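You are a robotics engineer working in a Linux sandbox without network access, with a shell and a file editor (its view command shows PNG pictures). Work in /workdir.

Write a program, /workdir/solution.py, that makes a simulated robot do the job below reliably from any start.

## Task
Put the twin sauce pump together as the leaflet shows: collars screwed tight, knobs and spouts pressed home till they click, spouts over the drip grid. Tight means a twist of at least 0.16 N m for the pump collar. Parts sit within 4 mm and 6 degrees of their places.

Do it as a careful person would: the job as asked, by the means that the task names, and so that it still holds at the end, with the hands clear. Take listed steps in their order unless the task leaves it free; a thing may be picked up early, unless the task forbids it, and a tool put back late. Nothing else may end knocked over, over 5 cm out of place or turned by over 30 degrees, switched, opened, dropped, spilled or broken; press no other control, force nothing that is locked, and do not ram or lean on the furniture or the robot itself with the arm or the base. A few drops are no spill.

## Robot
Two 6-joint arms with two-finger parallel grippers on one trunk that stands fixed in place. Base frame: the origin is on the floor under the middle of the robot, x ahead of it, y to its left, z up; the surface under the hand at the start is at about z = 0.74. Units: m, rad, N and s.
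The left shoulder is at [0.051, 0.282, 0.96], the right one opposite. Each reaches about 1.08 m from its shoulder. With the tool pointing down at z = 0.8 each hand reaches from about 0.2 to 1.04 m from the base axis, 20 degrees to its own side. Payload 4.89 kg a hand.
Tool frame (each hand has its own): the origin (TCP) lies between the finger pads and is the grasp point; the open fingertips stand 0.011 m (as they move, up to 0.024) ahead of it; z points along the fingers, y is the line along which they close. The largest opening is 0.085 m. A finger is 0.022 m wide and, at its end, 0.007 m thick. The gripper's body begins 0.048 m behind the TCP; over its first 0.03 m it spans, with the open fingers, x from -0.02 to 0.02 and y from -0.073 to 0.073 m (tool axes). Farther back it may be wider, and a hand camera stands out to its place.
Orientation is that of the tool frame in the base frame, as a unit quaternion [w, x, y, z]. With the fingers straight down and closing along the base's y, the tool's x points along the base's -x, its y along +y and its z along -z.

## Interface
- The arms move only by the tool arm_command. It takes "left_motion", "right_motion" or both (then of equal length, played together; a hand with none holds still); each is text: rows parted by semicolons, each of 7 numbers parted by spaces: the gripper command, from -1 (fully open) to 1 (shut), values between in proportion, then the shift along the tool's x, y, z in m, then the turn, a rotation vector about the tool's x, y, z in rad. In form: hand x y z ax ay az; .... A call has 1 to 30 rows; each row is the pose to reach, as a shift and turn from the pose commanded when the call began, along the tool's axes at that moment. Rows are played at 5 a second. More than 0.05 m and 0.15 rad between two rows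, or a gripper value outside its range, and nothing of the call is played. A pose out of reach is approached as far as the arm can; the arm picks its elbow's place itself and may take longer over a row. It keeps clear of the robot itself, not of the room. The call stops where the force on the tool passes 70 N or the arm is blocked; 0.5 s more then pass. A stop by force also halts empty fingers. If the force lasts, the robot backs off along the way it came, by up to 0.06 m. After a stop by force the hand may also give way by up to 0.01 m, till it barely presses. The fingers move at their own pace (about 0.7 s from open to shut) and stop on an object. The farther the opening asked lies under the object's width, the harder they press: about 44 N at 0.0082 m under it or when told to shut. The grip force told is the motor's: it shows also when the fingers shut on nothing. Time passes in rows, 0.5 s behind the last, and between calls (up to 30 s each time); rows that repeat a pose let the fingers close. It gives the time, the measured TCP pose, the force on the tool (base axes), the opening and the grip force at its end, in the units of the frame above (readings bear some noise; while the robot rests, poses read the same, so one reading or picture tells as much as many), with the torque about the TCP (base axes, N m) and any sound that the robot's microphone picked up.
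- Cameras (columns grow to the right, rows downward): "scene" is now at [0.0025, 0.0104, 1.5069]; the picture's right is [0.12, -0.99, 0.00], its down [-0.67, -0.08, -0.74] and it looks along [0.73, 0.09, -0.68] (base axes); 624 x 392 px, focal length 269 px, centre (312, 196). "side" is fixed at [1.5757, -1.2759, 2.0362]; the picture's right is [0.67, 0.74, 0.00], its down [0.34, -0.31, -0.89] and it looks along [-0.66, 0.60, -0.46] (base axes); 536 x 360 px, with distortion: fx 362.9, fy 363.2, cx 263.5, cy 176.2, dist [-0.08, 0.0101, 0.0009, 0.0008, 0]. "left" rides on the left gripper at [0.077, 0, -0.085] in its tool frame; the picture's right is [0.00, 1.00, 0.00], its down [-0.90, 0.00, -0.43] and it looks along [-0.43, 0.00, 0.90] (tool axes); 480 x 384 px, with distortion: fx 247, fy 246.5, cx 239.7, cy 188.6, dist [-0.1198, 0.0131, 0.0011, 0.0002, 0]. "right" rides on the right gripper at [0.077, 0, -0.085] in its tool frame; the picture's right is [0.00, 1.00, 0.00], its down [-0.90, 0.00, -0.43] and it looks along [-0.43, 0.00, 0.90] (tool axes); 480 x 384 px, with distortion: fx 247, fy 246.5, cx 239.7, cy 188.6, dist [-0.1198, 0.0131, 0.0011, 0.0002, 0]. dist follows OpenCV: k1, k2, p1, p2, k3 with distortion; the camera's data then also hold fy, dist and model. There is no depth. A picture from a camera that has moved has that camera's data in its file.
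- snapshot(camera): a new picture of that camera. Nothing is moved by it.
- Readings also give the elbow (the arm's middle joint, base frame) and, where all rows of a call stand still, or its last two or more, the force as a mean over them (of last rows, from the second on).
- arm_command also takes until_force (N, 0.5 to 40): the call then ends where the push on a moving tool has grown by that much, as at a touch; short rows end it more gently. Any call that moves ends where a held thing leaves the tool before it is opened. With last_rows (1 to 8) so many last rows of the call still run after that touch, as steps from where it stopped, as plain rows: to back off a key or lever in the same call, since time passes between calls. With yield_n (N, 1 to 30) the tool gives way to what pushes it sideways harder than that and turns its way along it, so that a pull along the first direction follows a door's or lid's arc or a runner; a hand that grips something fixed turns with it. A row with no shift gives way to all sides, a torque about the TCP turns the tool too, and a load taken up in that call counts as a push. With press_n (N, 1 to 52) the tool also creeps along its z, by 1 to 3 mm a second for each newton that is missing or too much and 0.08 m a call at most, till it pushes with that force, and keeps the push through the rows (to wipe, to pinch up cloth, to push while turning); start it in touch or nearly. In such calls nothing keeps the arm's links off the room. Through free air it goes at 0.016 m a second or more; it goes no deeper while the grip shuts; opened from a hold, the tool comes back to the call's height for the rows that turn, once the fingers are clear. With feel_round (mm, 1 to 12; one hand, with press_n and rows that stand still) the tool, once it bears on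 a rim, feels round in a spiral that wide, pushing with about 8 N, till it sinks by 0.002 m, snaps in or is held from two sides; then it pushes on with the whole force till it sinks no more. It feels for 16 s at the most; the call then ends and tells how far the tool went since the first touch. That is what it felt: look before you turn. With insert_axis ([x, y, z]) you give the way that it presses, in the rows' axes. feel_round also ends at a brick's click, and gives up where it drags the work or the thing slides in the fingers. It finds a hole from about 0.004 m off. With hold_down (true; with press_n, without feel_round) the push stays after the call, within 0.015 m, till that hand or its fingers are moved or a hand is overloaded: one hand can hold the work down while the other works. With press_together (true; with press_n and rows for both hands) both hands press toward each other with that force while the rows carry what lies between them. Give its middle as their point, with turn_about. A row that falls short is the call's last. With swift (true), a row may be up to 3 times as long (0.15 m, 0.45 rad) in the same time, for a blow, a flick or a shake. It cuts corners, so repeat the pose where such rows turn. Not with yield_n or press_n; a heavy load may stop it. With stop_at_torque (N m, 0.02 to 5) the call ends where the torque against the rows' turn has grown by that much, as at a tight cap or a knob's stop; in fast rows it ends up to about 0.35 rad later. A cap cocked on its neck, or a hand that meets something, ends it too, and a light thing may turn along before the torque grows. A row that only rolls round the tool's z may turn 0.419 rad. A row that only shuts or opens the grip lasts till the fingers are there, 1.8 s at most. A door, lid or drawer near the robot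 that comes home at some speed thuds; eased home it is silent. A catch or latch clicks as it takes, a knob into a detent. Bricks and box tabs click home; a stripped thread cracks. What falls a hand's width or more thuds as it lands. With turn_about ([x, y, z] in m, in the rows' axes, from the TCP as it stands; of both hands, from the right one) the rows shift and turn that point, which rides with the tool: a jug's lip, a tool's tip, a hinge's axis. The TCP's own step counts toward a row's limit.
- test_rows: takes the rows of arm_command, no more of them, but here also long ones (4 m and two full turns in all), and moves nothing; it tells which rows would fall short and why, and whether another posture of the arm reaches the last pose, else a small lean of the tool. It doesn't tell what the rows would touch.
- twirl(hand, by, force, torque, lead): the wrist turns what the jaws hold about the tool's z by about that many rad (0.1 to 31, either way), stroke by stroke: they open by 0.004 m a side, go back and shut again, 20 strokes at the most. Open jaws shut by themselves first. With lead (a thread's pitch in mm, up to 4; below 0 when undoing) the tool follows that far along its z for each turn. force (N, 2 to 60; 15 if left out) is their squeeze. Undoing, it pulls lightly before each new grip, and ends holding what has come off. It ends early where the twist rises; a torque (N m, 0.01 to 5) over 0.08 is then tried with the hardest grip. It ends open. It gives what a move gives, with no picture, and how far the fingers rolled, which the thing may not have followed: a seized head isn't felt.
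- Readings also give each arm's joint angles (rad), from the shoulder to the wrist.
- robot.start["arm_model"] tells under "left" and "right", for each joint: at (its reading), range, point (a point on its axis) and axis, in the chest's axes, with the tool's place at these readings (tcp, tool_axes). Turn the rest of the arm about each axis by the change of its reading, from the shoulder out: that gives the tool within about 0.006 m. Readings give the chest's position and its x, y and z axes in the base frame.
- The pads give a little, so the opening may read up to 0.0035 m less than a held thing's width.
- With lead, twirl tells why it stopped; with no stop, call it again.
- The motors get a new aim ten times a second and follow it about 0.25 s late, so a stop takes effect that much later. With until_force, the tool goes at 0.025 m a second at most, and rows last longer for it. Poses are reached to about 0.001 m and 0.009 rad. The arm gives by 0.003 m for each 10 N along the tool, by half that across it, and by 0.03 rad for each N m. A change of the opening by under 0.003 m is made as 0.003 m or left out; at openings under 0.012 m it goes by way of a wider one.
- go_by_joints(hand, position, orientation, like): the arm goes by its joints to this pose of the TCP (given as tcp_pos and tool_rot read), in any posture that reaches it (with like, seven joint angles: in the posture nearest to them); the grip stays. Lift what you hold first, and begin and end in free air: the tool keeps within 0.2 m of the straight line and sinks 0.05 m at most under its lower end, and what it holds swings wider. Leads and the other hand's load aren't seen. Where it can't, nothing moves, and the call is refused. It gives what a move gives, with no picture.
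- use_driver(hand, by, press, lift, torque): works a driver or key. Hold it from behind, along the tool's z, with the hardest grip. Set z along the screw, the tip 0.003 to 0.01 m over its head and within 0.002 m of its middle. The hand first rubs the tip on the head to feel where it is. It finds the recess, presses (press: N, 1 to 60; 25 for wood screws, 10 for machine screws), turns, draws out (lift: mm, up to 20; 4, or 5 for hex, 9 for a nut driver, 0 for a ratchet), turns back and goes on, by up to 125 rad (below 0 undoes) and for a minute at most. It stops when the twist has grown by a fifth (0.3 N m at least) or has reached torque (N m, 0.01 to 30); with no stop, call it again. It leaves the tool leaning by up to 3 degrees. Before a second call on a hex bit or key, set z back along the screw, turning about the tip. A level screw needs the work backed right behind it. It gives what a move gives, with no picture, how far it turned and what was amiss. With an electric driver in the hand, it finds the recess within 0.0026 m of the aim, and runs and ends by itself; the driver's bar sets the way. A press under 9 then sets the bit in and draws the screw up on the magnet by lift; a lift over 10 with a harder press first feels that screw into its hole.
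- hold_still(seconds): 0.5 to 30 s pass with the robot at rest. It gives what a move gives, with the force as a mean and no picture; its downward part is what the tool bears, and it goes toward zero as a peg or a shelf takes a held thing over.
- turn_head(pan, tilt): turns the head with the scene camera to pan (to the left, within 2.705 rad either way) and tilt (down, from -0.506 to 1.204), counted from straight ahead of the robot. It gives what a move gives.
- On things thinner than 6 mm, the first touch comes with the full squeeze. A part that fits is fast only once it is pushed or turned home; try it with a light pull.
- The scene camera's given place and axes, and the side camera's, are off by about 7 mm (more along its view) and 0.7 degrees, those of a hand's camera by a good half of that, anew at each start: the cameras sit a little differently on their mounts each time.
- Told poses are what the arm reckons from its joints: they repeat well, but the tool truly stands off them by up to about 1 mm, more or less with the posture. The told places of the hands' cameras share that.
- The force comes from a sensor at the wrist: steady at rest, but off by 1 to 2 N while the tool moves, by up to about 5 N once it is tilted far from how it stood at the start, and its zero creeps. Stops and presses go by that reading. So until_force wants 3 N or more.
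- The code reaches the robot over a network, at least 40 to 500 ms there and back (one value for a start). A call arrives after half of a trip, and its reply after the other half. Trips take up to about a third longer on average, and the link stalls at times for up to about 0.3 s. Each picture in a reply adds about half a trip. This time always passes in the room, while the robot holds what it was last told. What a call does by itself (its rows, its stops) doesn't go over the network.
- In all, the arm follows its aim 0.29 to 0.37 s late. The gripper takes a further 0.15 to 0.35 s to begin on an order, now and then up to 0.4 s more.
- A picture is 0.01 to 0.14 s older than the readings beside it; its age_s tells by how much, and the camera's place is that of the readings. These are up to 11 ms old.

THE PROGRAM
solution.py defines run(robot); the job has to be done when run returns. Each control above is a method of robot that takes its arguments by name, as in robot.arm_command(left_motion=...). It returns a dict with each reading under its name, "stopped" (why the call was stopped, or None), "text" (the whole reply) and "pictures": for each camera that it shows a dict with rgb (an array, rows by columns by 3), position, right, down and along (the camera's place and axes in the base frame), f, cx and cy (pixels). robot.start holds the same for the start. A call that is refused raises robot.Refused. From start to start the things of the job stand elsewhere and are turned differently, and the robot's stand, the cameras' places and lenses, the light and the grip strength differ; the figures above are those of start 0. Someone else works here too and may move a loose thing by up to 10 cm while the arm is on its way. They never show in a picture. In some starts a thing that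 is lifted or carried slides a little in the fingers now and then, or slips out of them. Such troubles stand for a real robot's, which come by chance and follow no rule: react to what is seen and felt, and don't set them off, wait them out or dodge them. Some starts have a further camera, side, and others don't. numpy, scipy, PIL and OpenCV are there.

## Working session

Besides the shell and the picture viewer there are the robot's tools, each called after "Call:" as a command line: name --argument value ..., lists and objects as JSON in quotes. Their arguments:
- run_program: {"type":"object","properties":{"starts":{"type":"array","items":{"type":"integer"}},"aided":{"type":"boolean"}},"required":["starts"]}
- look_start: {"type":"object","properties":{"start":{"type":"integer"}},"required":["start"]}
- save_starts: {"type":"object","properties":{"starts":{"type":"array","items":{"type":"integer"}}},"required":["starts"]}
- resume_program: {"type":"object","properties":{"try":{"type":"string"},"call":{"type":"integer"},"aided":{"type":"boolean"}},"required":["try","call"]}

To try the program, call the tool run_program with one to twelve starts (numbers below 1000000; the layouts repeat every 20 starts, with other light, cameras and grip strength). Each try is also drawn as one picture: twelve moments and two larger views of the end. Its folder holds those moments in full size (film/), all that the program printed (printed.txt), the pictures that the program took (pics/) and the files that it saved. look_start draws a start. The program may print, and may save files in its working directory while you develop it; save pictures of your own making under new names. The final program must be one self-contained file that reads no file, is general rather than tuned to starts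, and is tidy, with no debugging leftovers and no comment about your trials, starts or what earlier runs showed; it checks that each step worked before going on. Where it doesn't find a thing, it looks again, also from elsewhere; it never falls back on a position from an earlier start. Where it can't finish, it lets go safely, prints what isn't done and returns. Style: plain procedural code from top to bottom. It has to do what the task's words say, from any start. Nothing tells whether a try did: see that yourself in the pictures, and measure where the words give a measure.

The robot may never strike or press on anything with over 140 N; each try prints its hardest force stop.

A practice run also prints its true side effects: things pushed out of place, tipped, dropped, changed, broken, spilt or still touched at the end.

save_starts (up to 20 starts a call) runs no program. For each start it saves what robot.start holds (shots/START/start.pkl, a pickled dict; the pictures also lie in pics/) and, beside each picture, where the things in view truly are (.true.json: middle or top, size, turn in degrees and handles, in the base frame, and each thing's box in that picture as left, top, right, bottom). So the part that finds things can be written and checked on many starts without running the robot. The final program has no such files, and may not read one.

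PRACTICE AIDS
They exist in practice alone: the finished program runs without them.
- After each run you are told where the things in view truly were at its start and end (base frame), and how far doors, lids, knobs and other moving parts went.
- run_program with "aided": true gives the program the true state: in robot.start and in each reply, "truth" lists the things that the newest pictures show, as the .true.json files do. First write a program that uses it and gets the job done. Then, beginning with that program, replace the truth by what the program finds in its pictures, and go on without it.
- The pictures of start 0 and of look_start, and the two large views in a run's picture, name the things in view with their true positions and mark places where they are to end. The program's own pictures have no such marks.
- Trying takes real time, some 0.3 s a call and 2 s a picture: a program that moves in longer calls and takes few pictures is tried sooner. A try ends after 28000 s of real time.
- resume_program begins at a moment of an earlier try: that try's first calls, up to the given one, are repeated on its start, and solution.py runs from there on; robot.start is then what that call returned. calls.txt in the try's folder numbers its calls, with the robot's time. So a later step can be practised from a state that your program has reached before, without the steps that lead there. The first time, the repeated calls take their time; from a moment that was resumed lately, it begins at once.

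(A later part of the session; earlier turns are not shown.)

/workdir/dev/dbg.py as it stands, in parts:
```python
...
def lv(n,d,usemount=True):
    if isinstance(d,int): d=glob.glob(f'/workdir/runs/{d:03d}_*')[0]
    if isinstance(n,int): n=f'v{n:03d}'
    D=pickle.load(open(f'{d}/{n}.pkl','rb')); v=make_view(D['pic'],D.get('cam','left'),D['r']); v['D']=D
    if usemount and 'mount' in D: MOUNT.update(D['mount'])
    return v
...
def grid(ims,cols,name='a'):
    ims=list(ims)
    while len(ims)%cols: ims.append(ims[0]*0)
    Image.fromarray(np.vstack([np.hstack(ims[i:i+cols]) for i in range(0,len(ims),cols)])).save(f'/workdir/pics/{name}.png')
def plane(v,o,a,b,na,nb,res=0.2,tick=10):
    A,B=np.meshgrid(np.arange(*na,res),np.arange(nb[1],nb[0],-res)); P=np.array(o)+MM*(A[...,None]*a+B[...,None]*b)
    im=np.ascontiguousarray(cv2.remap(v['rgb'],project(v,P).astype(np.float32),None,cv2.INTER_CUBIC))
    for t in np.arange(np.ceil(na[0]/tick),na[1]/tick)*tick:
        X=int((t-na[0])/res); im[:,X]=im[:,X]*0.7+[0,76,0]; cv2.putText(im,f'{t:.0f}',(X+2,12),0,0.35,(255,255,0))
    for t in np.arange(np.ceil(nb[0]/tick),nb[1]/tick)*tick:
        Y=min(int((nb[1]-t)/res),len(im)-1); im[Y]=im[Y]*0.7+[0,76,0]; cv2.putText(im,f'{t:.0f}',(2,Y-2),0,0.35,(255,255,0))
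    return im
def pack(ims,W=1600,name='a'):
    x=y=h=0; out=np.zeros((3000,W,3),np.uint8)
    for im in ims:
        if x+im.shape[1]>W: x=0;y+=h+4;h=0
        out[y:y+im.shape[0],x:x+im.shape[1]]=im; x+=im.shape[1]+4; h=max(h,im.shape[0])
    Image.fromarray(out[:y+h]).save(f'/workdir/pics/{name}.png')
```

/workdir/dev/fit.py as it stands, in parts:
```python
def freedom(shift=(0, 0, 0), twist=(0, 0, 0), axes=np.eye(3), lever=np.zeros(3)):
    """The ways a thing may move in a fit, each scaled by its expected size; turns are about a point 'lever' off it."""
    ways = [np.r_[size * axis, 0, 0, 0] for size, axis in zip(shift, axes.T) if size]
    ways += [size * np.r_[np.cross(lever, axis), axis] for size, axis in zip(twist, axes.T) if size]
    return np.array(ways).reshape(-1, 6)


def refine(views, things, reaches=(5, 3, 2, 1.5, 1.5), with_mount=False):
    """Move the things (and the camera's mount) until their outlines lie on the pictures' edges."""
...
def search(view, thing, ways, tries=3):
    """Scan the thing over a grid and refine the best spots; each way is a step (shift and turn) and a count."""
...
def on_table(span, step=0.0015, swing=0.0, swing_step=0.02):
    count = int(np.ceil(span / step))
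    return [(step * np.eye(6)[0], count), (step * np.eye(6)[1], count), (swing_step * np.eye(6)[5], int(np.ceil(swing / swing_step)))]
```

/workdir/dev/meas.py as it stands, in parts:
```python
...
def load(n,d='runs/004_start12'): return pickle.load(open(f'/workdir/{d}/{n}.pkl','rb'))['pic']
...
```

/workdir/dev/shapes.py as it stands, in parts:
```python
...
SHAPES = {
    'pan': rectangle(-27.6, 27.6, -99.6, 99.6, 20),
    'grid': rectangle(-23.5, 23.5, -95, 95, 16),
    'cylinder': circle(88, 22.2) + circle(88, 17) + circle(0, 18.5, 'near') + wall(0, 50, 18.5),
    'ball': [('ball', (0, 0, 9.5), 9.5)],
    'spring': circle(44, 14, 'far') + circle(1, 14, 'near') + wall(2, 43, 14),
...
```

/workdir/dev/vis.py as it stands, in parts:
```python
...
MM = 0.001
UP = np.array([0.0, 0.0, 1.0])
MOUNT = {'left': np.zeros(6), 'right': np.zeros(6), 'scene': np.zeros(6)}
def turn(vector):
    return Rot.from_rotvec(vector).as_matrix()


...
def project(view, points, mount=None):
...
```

Call:
run_program --starts '[0,2,3,7,10,13,16,17,25,34]' --aided true

```text
start 0: the program ran to its end; ended at 99 s after 76 calls; force stops 0; side effects: none; picture: runs/015_start0/film.png
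truly, at the start (base frame, m): sauce pump station middle [0.957, 0.061, 0.815], turned -90.0 degrees; pump cylinder middle [0.91, 0.44, 0.788], turned -90.0 degrees; valve ball middle [0.75, 0.355, 0.753], turned -90.0 degrees; pump spring middle [0.83, 0.44, 0.766], turned -90.0 degrees; pump plunger middle [0.91, 0.355, 0.791], turned -90.0 degrees; portion ring middle [0.75, 0.44, 0.751], turned -90.0 degrees; ketchup sign middle [0.75, 0.27, 0.765], turned -90.0 degrees; pump cylinder middle [0.91, -0.17, 0.788], turned -90.0 degrees; valve ball middle [0.75, -0.255, 0.753], turned -90.0 degrees; pump spring middle [0.83, -0.17, 0.766], turned -90.0 degrees; pump plunger middle [0.91, -0.255, 0.791], turned -90.0 degrees; portion ring middle [0.75, -0.17, 0.751], turned -90.0 degrees; mustard sign middle [0.75, -0.34, 0.765], turned -90.0 degrees; drip pan middle [0.685, 0.355, 0.754], turned -90.0 degrees; drip grid middle [0.685, -0.255, 0.76], turned -90.0 degrees; pump collar middle [0.83, 0.355, 0.752], turned -90.0 degrees
truly, at the end (base frame, m): sauce pump station middle [0.957, 0.061, 0.815], turned -90.0 degrees; pump cylinder middle [0.91, 0.44, 0.788], turned -90.0 degrees; pump spring middle [0.83, 0.44, 0.766], turned -90.0 degrees; pump plunger middle [0.91, 0.355, 0.791], turned -90.0 degrees; portion ring middle [0.75, 0.44, 0.751], turned -90.0 degrees; ketchup sign middle [0.75, 0.27, 0.765], turned -90.0 degrees; pump cylinder middle [0.91, -0.17, 0.788], turned -90.0 degrees; valve ball middle [0.75, -0.255, 0.753], turned -90.0 degrees; pump spring middle [0.83, -0.17, 0.766], turned -90.0 degrees; pump plunger middle [0.91, -0.255, 0.791], turned -90.0 degrees; portion ring middle [0.75, -0.17, 0.751], turned -90.0 degrees; mustard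 sign middle [0.75, -0.34, 0.765], turned -90.0 degrees; drip pan middle [0.685, 0.355, 0.754], turned -90.0 degrees; drip grid middle [0.685, -0.255, 0.76], turned -90.0 degrees; pump collar middle [0.83, 0.355, 0.752], turned -90.0 degrees; red pump knob middle [0.807, 0.27, 0.756], turned -90.0 degrees

start 2: the program ran to its end; ended at 137 s after 76 calls; force stops 0; side effects: none; picture: runs/015_start2/film.png
truly, at the start (base frame, m): sauce pump station middle [0.888, 0.058, 0.815], turned -95.0 degrees; pump cylinder middle [0.899, 0.448, 0.788], turned -87.0 degrees; valve ball middle [0.744, 0.354, 0.753], turned -87.0 degrees; pump spring middle [0.819, 0.443, 0.766], turned -87.0 degrees; pump plunger middle [0.904, 0.363, 0.791], turned -87.0 degrees; portion ring middle [0.739, 0.439, 0.751], turned -87.0 degrees; ketchup sign middle [0.748, 0.269, 0.765], turned -87.0 degrees; pump cylinder middle [0.905, -0.171, 0.788], turned -87.0 degrees; valve ball middle [0.749, -0.263, 0.753], turned -87.0 degrees; pump spring middle [0.825, -0.175, 0.766], turned -87.0 degrees; pump plunger middle [0.909, -0.256, 0.791], turned -87.0 degrees; portion ring middle [0.745, -0.179, 0.751], turned -87.0 degrees; mustard sign middle [0.753, -0.348, 0.765], turned -87.0 degrees; drip pan middle [0.679, 0.351, 0.754], turned -87.0 degrees; drip grid middle [0.684, -0.266, 0.76], turned -87.0 degrees; pump collar middle [0.824, 0.358, 0.752], turned -87.0 degrees
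truly, at the end (base frame, m): sauce pump station middle [0.888, 0.058, 0.815], turned -95.0 degrees; pump cylinder middle [0.899, 0.448, 0.788], turned -87.0 degrees; valve ball middle [0.744, 0.354, 0.753], turned -87.0 degrees; pump spring middle [0.819, 0.443, 0.766], turned -87.0 degrees; pump plunger middle [0.904, 0.363, 0.791], turned -87.0 degrees; portion ring middle [0.739, 0.439, 0.751], turned -87.0 degrees; ketchup sign middle [0.748, 0.269, 0.765], turned -87.0 degrees; pump cylinder middle [0.905, -0.171, 0.788], turned -87.0 degrees; valve ball middle [0.749, -0.263, 0.753], turned -87.0 degrees; pump spring middle [0.825, -0.175, 0.766], turned -87.0 degrees; pump plunger middle [0.909, -0.256, 0.791], turned -87.0 degrees; portion ring middle [0.745, -0.179, 0.751], turned -87.0 degrees; mustard sign middle [0.753, -0.348, 0.765], turned -87.0 degrees; drip pan middle [0.679, 0.351, 0.754], turned -87.0 degrees; drip grid middle [0.684, -0.266, 0.76], turned -87.0 degrees; pump collar middle [0.824, 0.358, 0.752], turned -87.0 degrees

start 3: the program ran to its end; ended at 104 s after 76 calls; force stops 0; side effects: none; picture: runs/015_start3/film.png
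truly, at the start (base frame, m): sauce pump station middle [0.893, 0.06, 0.815], turned -95.0 degrees; pump cylinder middle [0.91, 0.44, 0.788], turned -90.0 degrees; valve ball middle [0.75, 0.355, 0.753], turned -90.0 degrees; pump spring middle [0.83, 0.44, 0.766], turned -90.0 degrees; pump plunger middle [0.91, 0.355, 0.791], turned -90.0 degrees; portion ring middle [0.75, 0.44, 0.751], turned -90.0 degrees; ketchup sign middle [0.75, 0.27, 0.765], turned -90.0 degrees; pump cylinder middle [0.91, -0.17, 0.788], turned -90.0 degrees; valve ball middle [0.75, -0.255, 0.753], turned -90.0 degrees; pump spring middle [0.83, -0.17, 0.766], turned -90.0 degrees; pump plunger middle [0.91, -0.255, 0.791], turned -90.0 degrees; portion ring middle [0.75, -0.17, 0.751], turned -90.0 degrees; mustard sign middle [0.75, -0.34, 0.765], turned -90.0 degrees; drip pan middle [0.685, 0.355, 0.754], turned -90.0 degrees; drip grid middle [0.685, -0.255, 0.76], turned -90.0 degrees; pump collar middle [0.83, 0.355, 0.752], turned -90.0 degrees
truly, at the end (base frame, m): sauce pump station middle [0.893, 0.06, 0.815], turned -95.0 degrees; pump cylinder middle [0.91, 0.44, 0.788], turned -90.0 degrees; valve ball middle [0.75, 0.355, 0.753], turned -90.0 degrees; pump spring middle [0.83, 0.44, 0.766], turned -90.0 degrees; pump plunger middle [0.91, 0.355, 0.791], turned -90.0 degrees; portion ring middle [0.75, 0.44, 0.751], turned -90.0 degrees; ketchup sign middle [0.75, 0.27, 0.765], turned -90.0 degrees; pump cylinder middle [0.91, -0.17, 0.788], turned -90.0 degrees; valve ball middle [0.75, -0.255, 0.753], turned -90.0 degrees; pump spring middle [0.83, -0.17, 0.766], turned -90.0 degrees; pump plunger middle [0.91, -0.255, 0.791], turned -90.0 degrees; portion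 ring middle [0.75, -0.17, 0.751], turned -90.0 degrees; mustard sign middle [0.75, -0.34, 0.765], turned -90.0 degrees; drip pan middle [0.685, 0.355, 0.754], turned -90.0 degrees; drip grid middle [0.685, -0.255, 0.76], turned -90.0 degrees; pump collar middle [0.83, 0.355, 0.752], turned -90.0 degrees

start 7: the program ran to its end; ended at 103 s after 76 calls; force stops 0; side effects: none; picture: runs/015_start7/film.png
truly, at the start (base frame, m): sauce pump station middle [0.934, 0.061, 0.815], turned -85.0 degrees; pump cylinder middle [0.913, 0.442, 0.788], turned -92.0 degrees; valve ball middle [0.751, 0.363, 0.753], turned -92.0 degrees; pump spring middle [0.833, 0.445, 0.766], turned -92.0 degrees; pump plunger middle [0.91, 0.358, 0.791], turned -92.0 degrees; portion ring middle [0.753, 0.448, 0.751], turned -92.0 degrees; ketchup sign middle [0.748, 0.278, 0.765], turned -92.0 degrees; pump cylinder middle [0.91, -0.172, 0.788], turned -89.0 degrees; valve ball middle [0.751, -0.259, 0.753], turned -89.0 degrees; pump spring middle [0.83, -0.173, 0.766], turned -89.0 degrees; pump plunger middle [0.911, -0.257, 0.791], turned -89.0 degrees; portion ring middle [0.75, -0.174, 0.751], turned -89.0 degrees; mustard sign middle [0.752, -0.344, 0.765], turned -89.0 degrees; drip pan middle [0.686, 0.365, 0.754], turned -92.0 degrees; drip grid middle [0.686, -0.26, 0.76], turned -89.0 degrees; pump collar middle [0.831, 0.36, 0.752], turned -92.0 degrees
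truly, at the end (base frame, m): sauce pump station middle [0.934, 0.061, 0.815], turned -85.0 degrees; pump cylinder middle [0.913, 0.442, 0.788], turned -92.0 degrees; valve ball middle [0.751, 0.363, 0.753], turned -92.0 degrees; pump spring middle [0.833, 0.445, 0.766], turned -92.0 degrees; pump plunger middle [0.91, 0.358, 0.791], turned -92.0 degrees; portion ring middle [0.753, 0.448, 0.751], turned -92.0 degrees; ketchup sign middle [0.748, 0.278, 0.765], turned -92.0 degrees; pump cylinder middle [0.91, -0.172, 0.788], turned -89.0 degrees; valve ball middle [0.751, -0.259, 0.753], turned -89.0 degrees; pump spring middle [0.83, -0.173, 0.766], turned -89.0 degrees; pump plunger middle [0.911, -0.257, 0.791], turned -89.0 degrees; portion ring middle [0.75, -0.174, 0.751], turned -89.0 degrees; mustard sign middle [0.752, -0.344, 0.765], turned -89.0 degrees; drip pan middle [0.686, 0.365, 0.754], turned -92.0 degrees; drip grid middle [0.686, -0.26, 0.76], turned -89.0 degrees; pump collar middle [0.831, 0.36, 0.752], turned -92.0 degrees

start 10: the program ran to its end; ended at 125 s after 76 calls; force stops 0; side effects: none; picture: runs/015_start10/film.png
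truly, at the start (base frame, m): sauce pump station middle [0.942, 0.054, 0.815], turned -84.0 degrees; pump cylinder middle [0.91, 0.44, 0.788], turned -90.0 degrees; valve ball middle [0.75, 0.355, 0.753], turned -90.0 degrees; pump spring middle [0.83, 0.44, 0.766], turned -90.0 degrees; pump plunger middle [0.91, 0.355, 0.791], turned -90.0 degrees; portion ring middle [0.75, 0.44, 0.751], turned -90.0 degrees; ketchup sign middle [0.75, 0.27, 0.765], turned -90.0 degrees; pump cylinder middle [0.91, -0.17, 0.788], turned -90.0 degrees; valve ball middle [0.75, -0.255, 0.753], turned -90.0 degrees; pump spring middle [0.83, -0.17, 0.766], turned -90.0 degrees; pump plunger middle [0.91, -0.255, 0.791], turned -90.0 degrees; portion ring middle [0.75, -0.17, 0.751], turned -90.0 degrees; mustard sign middle [0.75, -0.34, 0.765], turned -90.0 degrees; drip pan middle [0.685, 0.355, 0.754], turned -90.0 degrees; drip grid middle [0.685, -0.255, 0.76], turned -90.0 degrees; pump collar middle [0.83, 0.355, 0.752], turned -90.0 degrees
truly, at the end (base frame, m): sauce pump station middle [0.942, 0.054, 0.815], turned -84.0 degrees; pump cylinder middle [0.91, 0.44, 0.788], turned -90.0 degrees; pump spring middle [0.83, 0.44, 0.766], turned -90.0 degrees; pump plunger middle [0.91, 0.355, 0.791], turned -90.0 degrees; portion ring middle [0.75, 0.44, 0.751], turned -90.0 degrees; ketchup sign middle [0.75, 0.27, 0.765], turned -90.0 degrees; pump cylinder middle [0.91, -0.17, 0.788], turned -90.0 degrees; valve ball middle [0.75, -0.255, 0.753], turned -90.0 degrees; pump spring middle [0.83, -0.17, 0.766], turned -90.0 degrees; pump plunger middle [0.91, -0.255, 0.791], turned -90.0 degrees; portion ring middle [0.75, -0.17, 0.751], turned -90.0 degrees; mustard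 sign middle [0.75, -0.34, 0.765], turned -90.0 degrees; drip pan middle [0.685, 0.355, 0.754], turned -90.0 degrees; drip grid middle [0.685, -0.255, 0.76], turned -90.0 degrees; pump collar middle [0.83, 0.355, 0.752], turned -90.0 degrees; red pump knob middle [0.807, 0.27, 0.756], turned -90.0 degrees

start 13: the program ran to its end; ended at 104 s after 76 calls; force stops 0; side effects: none; picture: runs/015_start13/film.png
truly, at the start (base frame, m): sauce pump station middle [1.0, 0.056, 0.815], turned -80.0 degrees; pump cylinder middle [0.91, 0.44, 0.788], turned -90.0 degrees; valve ball middle [0.75, 0.355, 0.753], turned -90.0 degrees; pump spring middle [0.83, 0.44, 0.766], turned -90.0 degrees; pump plunger middle [0.91, 0.355, 0.791], turned -90.0 degrees; portion ring middle [0.75, 0.44, 0.751], turned -90.0 degrees; ketchup sign middle [0.75, 0.27, 0.765], turned -90.0 degrees; pump cylinder middle [0.916, -0.182, 0.788], turned -91.0 degrees; valve ball middle [0.755, -0.265, 0.753], turned -91.0 degrees; pump spring middle [0.836, -0.181, 0.766], turned -91.0 degrees; pump plunger middle [0.915, -0.267, 0.791], turned -91.0 degrees; portion ring middle [0.756, -0.18, 0.751], turned -91.0 degrees; mustard sign middle [0.754, -0.35, 0.765], turned -91.0 degrees; drip pan middle [0.685, 0.355, 0.754], turned -90.0 degrees; drip grid middle [0.69, -0.264, 0.76], turned -91.0 degrees; pump collar middle [0.83, 0.355, 0.752], turned -90.0 degrees
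truly, at the end (base frame, m): sauce pump station middle [1.0, 0.056, 0.815], turned -80.0 degrees; pump cylinder middle [0.91, 0.44, 0.788], turned -90.0 degrees; pump spring middle [0.83, 0.44, 0.766], turned -90.0 degrees; pump plunger middle [0.91, 0.355, 0.791], turned -90.0 degrees; portion ring middle [0.75, 0.44, 0.751], turned -90.0 degrees; ketchup sign middle [0.75, 0.27, 0.765], turned -90.0 degrees; pump cylinder middle [0.916, -0.182, 0.788], turned -91.0 degrees; valve ball middle [0.755, -0.265, 0.753], turned -91.0 degrees; pump spring middle [0.836, -0.181, 0.766], turned -91.0 degrees; pump plunger middle [0.915, -0.267, 0.791], turned -91.0 degrees; portion ring middle [0.756, -0.18, 0.751], turned -91.0 degrees; mustard sign middle [0.754, -0.35, 0.765], turned -91.0 degrees; drip pan middle [0.685, 0.355, 0.754], turned -90.0 degrees; drip grid middle [0.69, -0.264, 0.76], turned -91.0 degrees; pump collar middle [0.83, 0.355, 0.752], turned -90.0 degrees; red pump knob middle [0.807, 0.27, 0.756], turned -90.0 degrees

start 16: the program ran to its end; ended at 104 s after 76 calls; force stops 0; side effects: none; picture: runs/015_start16/film.png
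truly, at the start (base frame, m): sauce pump station middle [0.948, 0.046, 0.815], turned -90.0 degrees; pump cylinder middle [0.907, 0.442, 0.788], turned -89.0 degrees; valve ball middle [0.748, 0.355, 0.753], turned -89.0 degrees; pump spring middle [0.827, 0.441, 0.766], turned -89.0 degrees; pump plunger middle [0.908, 0.357, 0.791], turned -89.0 degrees; portion ring middle [0.747, 0.44, 0.751], turned -89.0 degrees; ketchup sign middle [0.75, 0.27, 0.765], turned -89.0 degrees; pump cylinder middle [0.91, -0.17, 0.788], turned -90.0 degrees; valve ball middle [0.75, -0.255, 0.753], turned -90.0 degrees; pump spring middle [0.83, -0.17, 0.766], turned -90.0 degrees; pump plunger middle [0.91, -0.255, 0.791], turned -90.0 degrees; portion ring middle [0.75, -0.17, 0.751], turned -90.0 degrees; mustard sign middle [0.75, -0.34, 0.765], turned -90.0 degrees; drip pan middle [0.683, 0.354, 0.754], turned -89.0 degrees; drip grid middle [0.685, -0.255, 0.76], turned -90.0 degrees; pump collar middle [0.828, 0.356, 0.752], turned -89.0 degrees
truly, at the end (base frame, m): sauce pump station middle [0.948, 0.046, 0.815], turned -90.0 degrees; pump cylinder middle [0.907, 0.442, 0.788], turned -89.0 degrees; pump spring middle [0.827, 0.441, 0.766], turned -89.0 degrees; pump plunger middle [0.908, 0.357, 0.791], turned -89.0 degrees; portion ring middle [0.747, 0.44, 0.751], turned -89.0 degrees; ketchup sign middle [0.75, 0.27, 0.765], turned -89.0 degrees; pump cylinder middle [0.91, -0.17, 0.788], turned -90.0 degrees; valve ball middle [0.75, -0.255, 0.753], turned -90.0 degrees; pump spring middle [0.83, -0.17, 0.766], turned -90.0 degrees; pump plunger middle [0.91, -0.255, 0.791], turned -90.0 degrees; portion ring middle [0.75, -0.17, 0.751], turned -90.0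 degrees; mustard sign middle [0.75, -0.34, 0.765], turned -90.0 degrees; drip pan middle [0.683, 0.354, 0.754], turned -89.0 degrees; drip grid middle [0.685, -0.255, 0.76], turned -90.0 degrees; pump collar middle [0.828, 0.356, 0.752], turned -89.0 degrees; red pump knob middle [0.807, 0.271, 0.756], turned -89.0 degrees

start 17: the program ran to its end; ended at 115 s after 76 calls; force stops 0; side effects: none; picture: runs/015_start17/film.png
truly, at the start (base frame, m): sauce pump station middle [0.951, 0.051, 0.815], turned -77.0 degrees; pump cylinder middle [0.91, 0.44, 0.788], turned -90.0 degrees; valve ball middle [0.75, 0.355, 0.753], turned -90.0 degrees; pump spring middle [0.83, 0.44, 0.766], turned -90.0 degrees; pump plunger middle [0.91, 0.355, 0.791], turned -90.0 degrees; portion ring middle [0.75, 0.44, 0.751], turned -90.0 degrees; ketchup sign middle [0.75, 0.27, 0.765], turned -90.0 degrees; pump cylinder middle [0.902, -0.171, 0.788], turned -87.0 degrees; valve ball middle [0.747, -0.265, 0.753], turned -87.0 degrees; pump spring middle [0.822, -0.175, 0.766], turned -87.0 degrees; pump plunger middle [0.907, -0.256, 0.791], turned -87.0 degrees; portion ring middle [0.742, -0.18, 0.751], turned -87.0 degrees; mustard sign middle [0.752, -0.35, 0.765], turned -87.0 degrees; drip pan middle [0.685, 0.355, 0.754], turned -90.0 degrees; drip grid middle [0.682, -0.269, 0.76], turned -87.0 degrees; pump collar middle [0.83, 0.355, 0.752], turned -90.0 degrees
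truly, at the end (base frame, m): sauce pump station middle [0.951, 0.051, 0.815], turned -77.0 degrees; pump cylinder middle [0.91, 0.44, 0.788], turned -90.0 degrees; pump spring middle [0.83, 0.44, 0.766], turned -90.0 degrees; pump plunger middle [0.91, 0.355, 0.791], turned -90.0 degrees; portion ring middle [0.75, 0.44, 0.751], turned -90.0 degrees; ketchup sign middle [0.75, 0.27, 0.765], turned -90.0 degrees; pump cylinder middle [0.902, -0.171, 0.788], turned -87.0 degrees; valve ball middle [0.747, -0.265, 0.753], turned -87.0 degrees; pump spring middle [0.822, -0.175, 0.766], turned -87.0 degrees; pump plunger middle [0.907, -0.256, 0.791], turned -87.0 degrees; portion ring middle [0.742, -0.18, 0.751], turned -87.0 degrees; mustard sign middle [0.752, -0.35, 0.765], turned -87.0 degrees; drip pan middle [0.685, 0.355, 0.754], turned -90.0 degrees; drip grid middle [0.682, -0.269, 0.76], turned -87.0 degrees; pump collar middle [0.83, 0.355, 0.752], turned -90.0 degrees; red pump knob middle [0.807, 0.27, 0.756], turned -90.0 degrees

start 25: the program ran to its end; ended at 115 s after 76 calls; force stops 0; side effects: none; picture: runs/015_start25/film.png
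truly, at the start (base frame, m): sauce pump station middle [0.947, 0.061, 0.815], turned -93.0 degrees; pump cylinder middle [0.91, 0.44, 0.788], turned -90.0 degrees; valve ball middle [0.75, 0.355, 0.753], turned -90.0 degrees; pump spring middle [0.83, 0.44, 0.766], turned -90.0 degrees; pump plunger middle [0.91, 0.355, 0.791], turned -90.0 degrees; portion ring middle [0.75, 0.44, 0.751], turned -90.0 degrees; ketchup sign middle [0.75, 0.27, 0.765], turned -90.0 degrees; pump cylinder middle [0.91, -0.17, 0.788], turned -90.0 degrees; valve ball middle [0.75, -0.255, 0.753], turned -90.0 degrees; pump spring middle [0.83, -0.17, 0.766], turned -90.0 degrees; pump plunger middle [0.91, -0.255, 0.791], turned -90.0 degrees; portion ring middle [0.75, -0.17, 0.751], turned -90.0 degrees; mustard sign middle [0.75, -0.34, 0.765], turned -90.0 degrees; drip pan middle [0.685, 0.355, 0.754], turned -90.0 degrees; drip grid middle [0.685, -0.255, 0.76], turned -90.0 degrees; pump collar middle [0.83, 0.355, 0.752], turned -90.0 degrees
truly, at the end (base frame, m): sauce pump station middle [0.947, 0.061, 0.815], turned -93.0 degrees; pump cylinder middle [0.91, 0.44, 0.788], turned -90.0 degrees; pump spring middle [0.83, 0.44, 0.766], turned -90.0 degrees; pump plunger middle [0.91, 0.355, 0.791], turned -90.0 degrees; ketchup sign middle [0.75, 0.27, 0.765], turned -90.0 degrees; pump cylinder middle [0.91, -0.17, 0.788], turned -90.0 degrees; valve ball middle [0.75, -0.255, 0.753], turned -90.0 degrees; pump spring middle [0.83, -0.17, 0.766], turned -90.0 degrees; pump plunger middle [0.91, -0.255, 0.791], turned -90.0 degrees; portion ring middle [0.75, -0.17, 0.751], turned -90.0 degrees; mustard sign middle [0.75, -0.34, 0.765], turned -90.0 degrees; drip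 pan middle [0.685, 0.355, 0.754], turned -90.0 degrees; drip grid middle [0.685, -0.255, 0.76], turned -90.0 degrees; pump collar middle [0.83, 0.355, 0.752], turned -90.0 degrees; red pump knob middle [0.807, 0.27, 0.756], turned -90.0 degrees; pump spout middle [0.89, 0.27, 0.785], turned -90.0 degrees

start 34: the program ran to its end; ended at 116 s after 76 calls; force stops 0; side effects: none; picture: runs/015_start34/film.png
truly, at the start (base frame, m): sauce pump station middle [0.878, 0.048, 0.815], turned -82.0 degrees; pump cylinder middle [0.91, 0.44, 0.788], turned -90.0 degrees; valve ball middle [0.75, 0.355, 0.753], turned -90.0 degrees; pump spring middle [0.83, 0.44, 0.766], turned -90.0 degrees; pump plunger middle [0.91, 0.355, 0.791], turned -90.0 degrees; portion ring middle [0.75, 0.44, 0.751], turned -90.0 degrees; ketchup sign middle [0.75, 0.27, 0.765], turned -90.0 degrees; pump cylinder middle [0.91, -0.17, 0.788], turned -90.0 degrees; valve ball middle [0.75, -0.255, 0.753], turned -90.0 degrees; pump spring middle [0.83, -0.17, 0.766], turned -90.0 degrees; pump plunger middle [0.91, -0.255, 0.791], turned -90.0 degrees; portion ring middle [0.75, -0.17, 0.751], turned -90.0 degrees; mustard sign middle [0.75, -0.34, 0.765], turned -90.0 degrees; drip pan middle [0.685, 0.355, 0.754], turned -90.0 degrees; drip grid middle [0.685, -0.255, 0.76], turned -90.0 degrees; pump collar middle [0.83, 0.355, 0.752], turned -90.0 degrees
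truly, at the end (base frame, m): sauce pump station middle [0.878, 0.048, 0.815], turned -82.0 degrees; pump cylinder middle [0.91, 0.44, 0.788], turned -90.0 degrees; valve ball middle [0.75, 0.355, 0.753], turned -90.0 degrees; pump spring middle [0.83, 0.44, 0.766], turned -90.0 degrees; pump plunger middle [0.91, 0.355, 0.791], turned -90.0 degrees; ketchup sign middle [0.75, 0.27, 0.765], turned -90.0 degrees; pump cylinder middle [0.91, -0.17, 0.788], turned -90.0 degrees; valve ball middle [0.75, -0.255, 0.753], turned -90.0 degrees; pump spring middle [0.83, -0.17, 0.766], turned -90.0 degrees; pump plunger middle [0.91, -0.255, 0.791], turned -90.0 degrees; portion ring middle [0.75, -0.17, 0.751], turned -90.0 degrees; mustard sign middle [0.75, -0.34, 0.765], turned -90.0 degrees; drip pan middle [0.685, 0.355, 0.754], turned -90.0 degrees; drip grid middle [0.685, -0.255, 0.76], turned -90.0 degrees; pump collar middle [0.83, 0.355, 0.752], turned -90.0 degrees; red pump knob middle [0.807, 0.27, 0.756], turned -90.0 degrees
```

```bash
ls /workdir/runs; nproc
```

```text
003_start0
004_start12
005_start12
006_start12
007_start12
008_start12
009_start12
010_start12
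011_start12
012_start12
013_start12
014_start12
015_start0
015_start10
015_start13
015_start16
015_start17
015_start2
015_start25
015_start3
015_start34
015_start7
2
```

```bash
cd /workdir/dev
cat >> dbg.py <<'E'
DS=[f'/workdir/runs/015_start{s}' for s in (0,2,3,7,10,13,16,17,25,34)]
def up(v,s=1):
    im=np.ascontiguousarray(v['rgb'][::-1,::-1])
    return im if s==1 else cv2.resize(im,None,fx=s,fy=s,interpolation=cv2.INTER_AREA)
E
python3 -c "
exec(open('dbg.py').read())
ims=[up(lv(n,DS[4]),0.75) for n in (1,2,3,4,5,6,17,18,24,25)]+[up(lv(1+18*(k%2),d),0.75) for k,d in enumerate(DS)]
grid(ims,5)
"
```

```text
(no output)
```

View /workdir/pics/a.png

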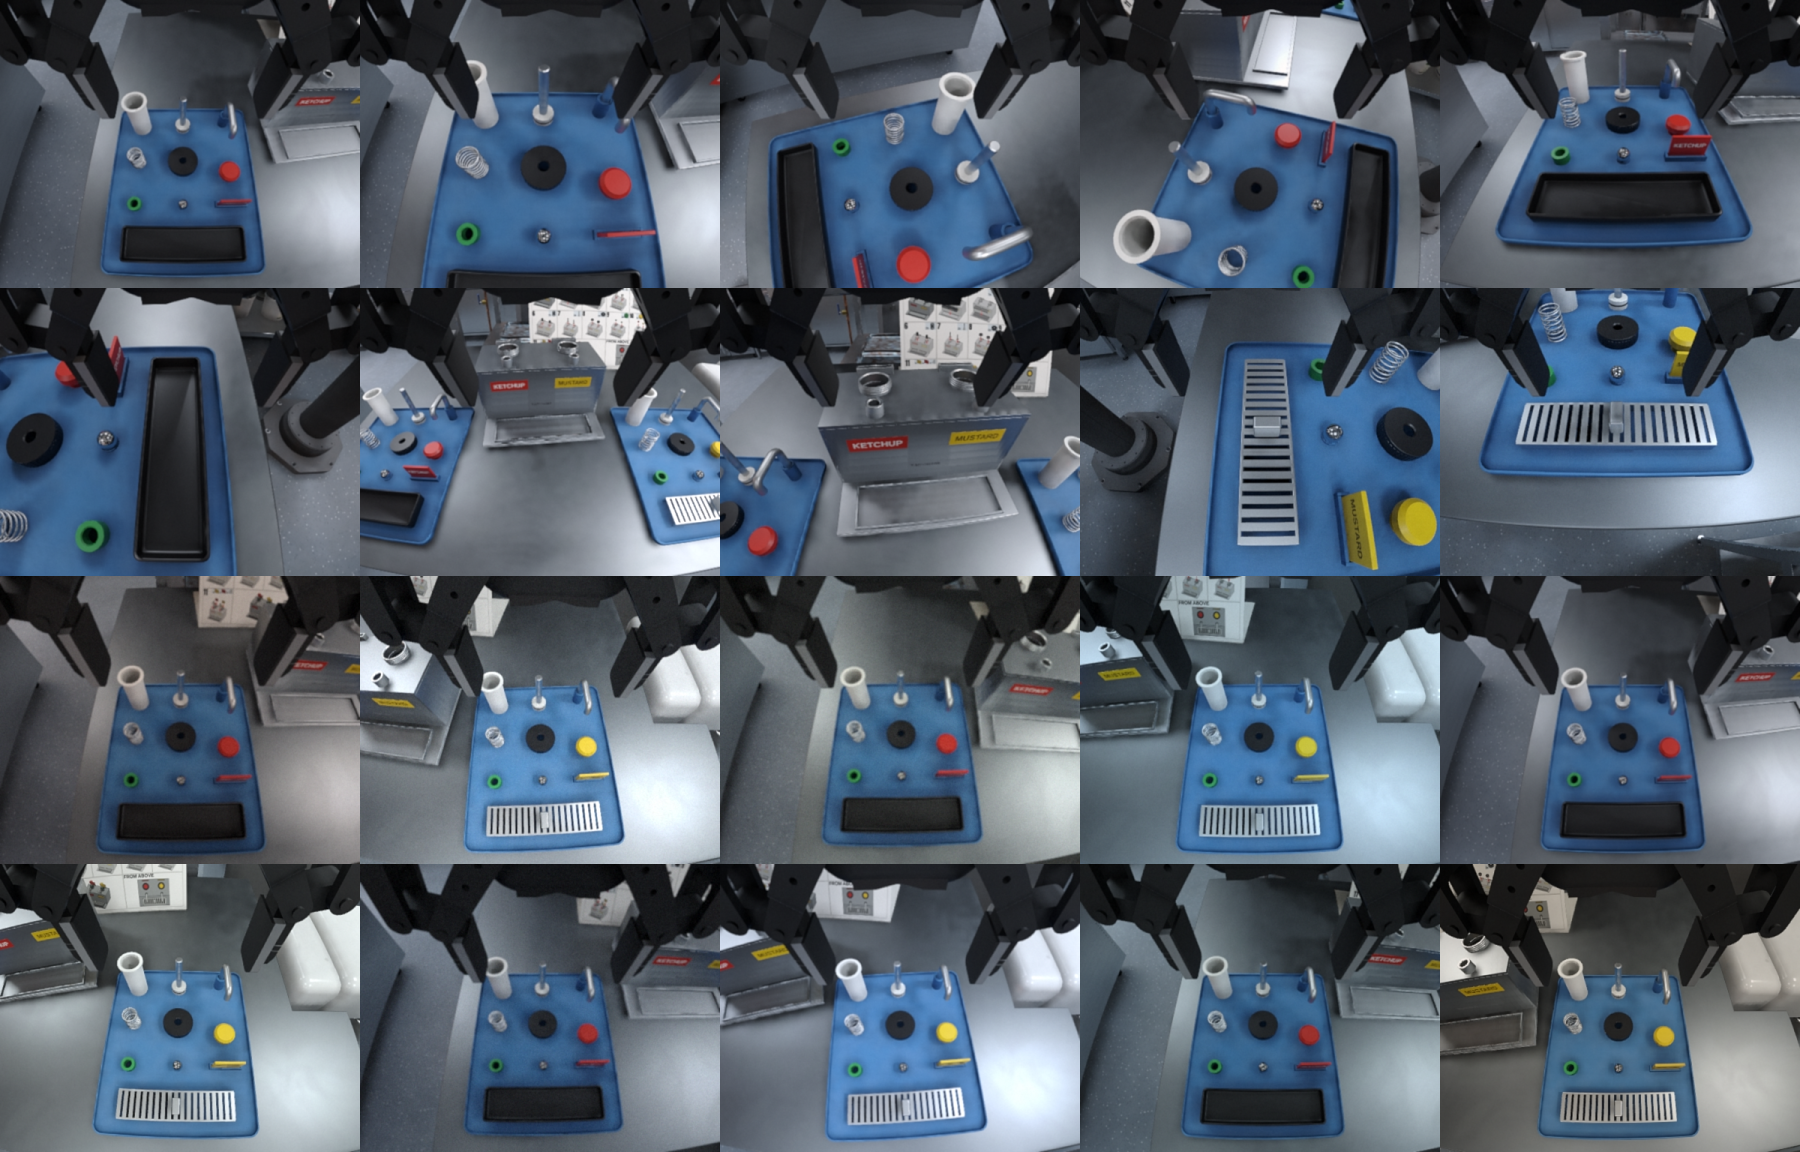

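```bash
cd /workdir/dev; cat >> dbg.py <<'E'
OFF = dict(pan=(-225, 0), grid=(-225, 0), cylinder=(0, 85), ball=(-160, 0), spring=(-80, 85), plunger=(0, 0), collar=(-80, 0), ring=(-160, 85), knob=(-102.5, -85), sign=(-160, -85), spout=(11, -85))
def true_parts(d,hand):
    T=pickle.load(open(d+'/truth0.pk','rb')); sg=1 if hand=='left' else -1
    ts=[t for t in T if t['name'].split()[-1] in OFF and t['centre'][1]*sg>0.1]
    A=np.array([OFF[t['name'].split()[-1]] for t in ts])*MM; B=np.array([t['centre'][:2] for t in ts])
    a,b=(A-A.mean(0))@[1,1j],(B-B.mean(0))@[1,1j]; R=turn(UP*np.angle((b*a.conj()).sum()))
    return {n:(np.r_[B.mean(0),0.744]+R@np.r_[np.array(o)*MM-A.mean(0),0],R) for n,o in OFF.items() if n!=('grid' if sg>0 else 'pan')}
def true_station(d):
    t=[t for t in pickle.load(open(d+'/truth0.pk','rb')) if 'station' in t['name']][0]
    return np.r_[t['centre'][:2],0.74],turn(UP*np.radians(t['yaw']+90))
E
cat > t3.py <<'E'
exec(open('dbg.py').read())
REF={}
for d in DS:
  for hand,o in (('left',0),('right',18)):
    P=true_parts(d,hand); V=[lv(o+n,d) for n in range(1,17)]
    names=('cylinder','ring','plunger','collar','knob')
    # initial mount from per-view searches
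    obs=[]
    for v in V[:5]:
        for n in names:
            t=dict(shape=SHAPES[n],place=P[n][0],axes=P[n][1],free=freedom((.01,.01,0)))
            search(v,t,on_table(0.014,0.002))
            if t['match']>0.3 and t['count']>30:
                h=np.array([0,0,dict(cylinder=.07,plunger=.02).get(n,.015)])
                obs.append((v,P[n][0]+h,project(v,t['place']+h)))
    from scipy.optimize import least_squares
    MOUNT[hand]=least_squares(lambda m:np.concatenate([project(v,p,m*MM)-px for v,p,px in obs]+[m*0.03]),np.zeros(6),loss='cauchy').x*MM
    things=[dict(shape=SHAPES[n],place=P[n][0],axes=P[n][1],free=freedom((.01,.01,.0003))) for n in names]
    refine(V,things,(3,2,1.5,1.5),True)
    REF[d,hand]=MOUNT[hand].copy()
    print(d[-7:],hand,len(obs),(MOUNT[hand]*1000).round(1),'off',np.mean([t['place']-P[n][0] for t,n in zip(things,names)],0).round(4)*1000,[round(t['match'],2) for t in things])
pickle.dump(REF,open('ref.pk','wb'))
E
time python3 t3.py
```

```text
_start0 left 19 [ 1.8  0.2 14.  -5.2 -2.7  3. ] off [0.5 2.5 0. ] [np.float64(0.55), np.float64(0.46), np.float64(0.43), np.float64(0.41), np.float64(0.45)]
_start0 right 25 [ 2.  -2.4 -2.  -6.3 -8.4 -9.1] off [-0.3  0.4 -0. ] [np.float64(0.65), np.float64(0.56), np.float64(0.51), np.float64(0.55), np.float64(0.6)]
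_start2 left 25 [ 3.5  3.3  1.   6.  -0.6  3.7] off [-1.7 -1.7  0. ] [np.float64(0.65), np.float64(0.55), np.float64(0.48), np.float64(0.51), np.float64(0.55)]
_start2 right 25 [ 5.3  4.8 -0.8 -0.2 -5.2 -6.9] off [-0.6  0.2 -0. ] [np.float64(0.66), np.float64(0.56), np.float64(0.52), np.float64(0.53), np.float64(0.57)]
_start3 left 25 [-0.1 -1.2 -1.6  2.7  3.5 10.4] off [ 1.8 -0.4  0. ] [np.float64(0.55), np.float64(0.48), np.float64(0.41), np.float64(0.41), np.float64(0.46)]
_start3 right 25 [ 0.4  0.2 -3.4  3.9  2.5  2.4] off [ 0.4 -0.5 -0. ] [np.float64(0.63), np.float64(0.55), np.float64(0.46), np.float64(0.51), np.float64(0.55)]
_start7 left 21 [ -1.3   4.4 -13.6  -2.4   4.6  -2.7] off [ 1.7 -0.5 -0. ] [np.float64(0.68), np.float64(0.57), np.float64(0.52), np.float64(0.51), np.float64(0.54)]
_start7 right 23 [ 0.4  0.3 10.6 -6.3 -1.6 -5.5] off [-0.4  1.2 -0. ] [np.float64(0.62), np.float64(0.55), np.float64(0.48), np.float64(0.52), np.float64(0.55)]
start10 left 25 [ 3.4  4.   6.7  2.   4.7 -0.6] off [-2.3  0.8  0. ] [np.float64(0.61), np.float64(0.53), np.float64(0.45), np.float64(0.47), np.float64(0.52)]
start10 right 25 [-2.3 -2.5  5.2  2.3 -5.1 -0.6] off [-1.3 -0.2 -0. ] [np.float64(0.62), np.float64(0.54), np.float64(0.48), np.float64(0.53), np.float64(0.57)]
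start13 left 25 [-2.5  0.8 -1.5  2.7  0.5 -1.4] off [2.1 0.1 0. ] [np.float64(0.66), np.float64(0.58), np.float64(0.49), np.float64(0.54), np.float64(0.55)]
start13 right 24 [-3.9 -3.7  7.2 -6.4 -2.2 -9.2] off [ 0.4 -0.7  0. ] [np.float64(0.64), np.float64(0.58), np.float64(0.49), np.float64(0.54), np.float64(0.58)]
start16 left 25 [ 6.9  2.6 -4.7  2.  -4.5 -4. ] off [-1.7 -1.5 -0. ] [np.float64(0.57), np.float64(0.46), np.float64(0.41), np.float64(0.42), np.float64(0.45)]
start16 right 25 [ 1.2  2.4  7.3  4.5 -3.2 10.2] off [-0.7  0.7 -0. ] [np.float64(0.67), np.float64(0.58), np.float64(0.52), np.float64(0.54), np.float64(0.58)]
start17 left 25 [1.9 0.7 3.  4.9 2.1 0.3] off [ 0.4 -1.8  0. ] [np.float64(0.61), np.float64(0.52), np.float64(0.45), np.float64(0.47), np.float64(0.52)]
start17 right 25 [-0.1  5.2  3.   5.8  3.3  6.9] off [ 0.5 -1.1  0. ] [np.float64(0.62), np.float64(0.53), np.float64(0.46), np.float64(0.51), np.float64(0.55)]
start25 left 25 [ 3.7  1.   2.9 -4.6  2.2 -2.6] off [-1.   0.6  0. ] [np.float64(0.62), np.float64(0.54), np.float64(0.46), np.float64(0.48), np.float64(0.5)]
start25 right 25 [-0.2 -3.6 -7.5 -1.8  0.   0.7] off [-0.2 -0.2 -0. ] [np.float64(0.67), np.float64(0.58), np.float64(0.5), np.float64(0.55), np.float64(0.6)]
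start34 left 25 [ 0.3  1.  -1.8 -5.8 -8.9 -4.7] off [ 1.4 -2.1 -0. ] [np.float64(0.64), np.float64(0.55), np.float64(0.48), np.float64(0.5), np.float64(0.52)]
start34 right 25 [-2.3  4.7 -1.1 -3.4 -5.9  0.6] off [ 0.4 -0.8 -0. ] [np.float64(0.67), np.float64(0.55), np.float64(0.51), np.float64(0.52), np.float64(0.57)]
real	0m20.107s
user	0m27.971s
sys	0m0.171s
```

```bash
cd /workdir/dev; cat >> dbg.py <<'E'
import os
REF=pickle.load(open('/workdir/dev/ref.pk','rb')) if os.path.exists('/workdir/dev/ref.pk') else {}
def dv(n,d):
    v=lv(n,d,False); MOUNT[v['camera']]=REF[d,v['camera']].copy(); return v
E
cat > t4.py <<'E'
exec(open('dbg.py').read())
d=DS[8]; P=true_parts(d,'right'); ex,ey,ez=np.eye(3)
ims=[]
p=P['grid'][0]
for n in (24,21,25): ims.append(plane(dv(n,d),p+[0,0,0.012],-ey,ex,(-105,105),(-35,35),0.25))
ims.append(plane(dv(23,d),p+[-0.0235,0,0],-ey,ez,(-105,105),(-5,45),0.25))
ims.append(plane(dv(24,d),p+[0,0.006,0],ex,ez,(-35,35),(-5,45),0.25))
ims.append(plane(dv(21,d),p+[0,-0.006,0],ex,ez,(-35,35),(-5,45),0.25))
ims.append(plane(dv(23,d),P['sign'][0]+[-0.002,0,0],-ey,ez,(-40,40),(-5,50),0.25))
ims.append(plane(dv(22,d),P['spout'][0],ex,ez,(-80,20),(-5,95),0.25))
ims.append(plane(dv(21,d),P['spout'][0],ex,ez,(-80,20),(-5,95),0.25))
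ims.append(plane(dv(27,d),P['ball'][0]+[0,0,.0095],-ey,turn(ey*0.45)@ex,(-20,20),(-20,20),0.1))
ims.append(plane(dv(23,d),P['spring'][0],-ey,ez,(-25,25),(-15,65),0.2))
pack(ims,1720)
E
python3 t4.py
```

```text
(no output)
```

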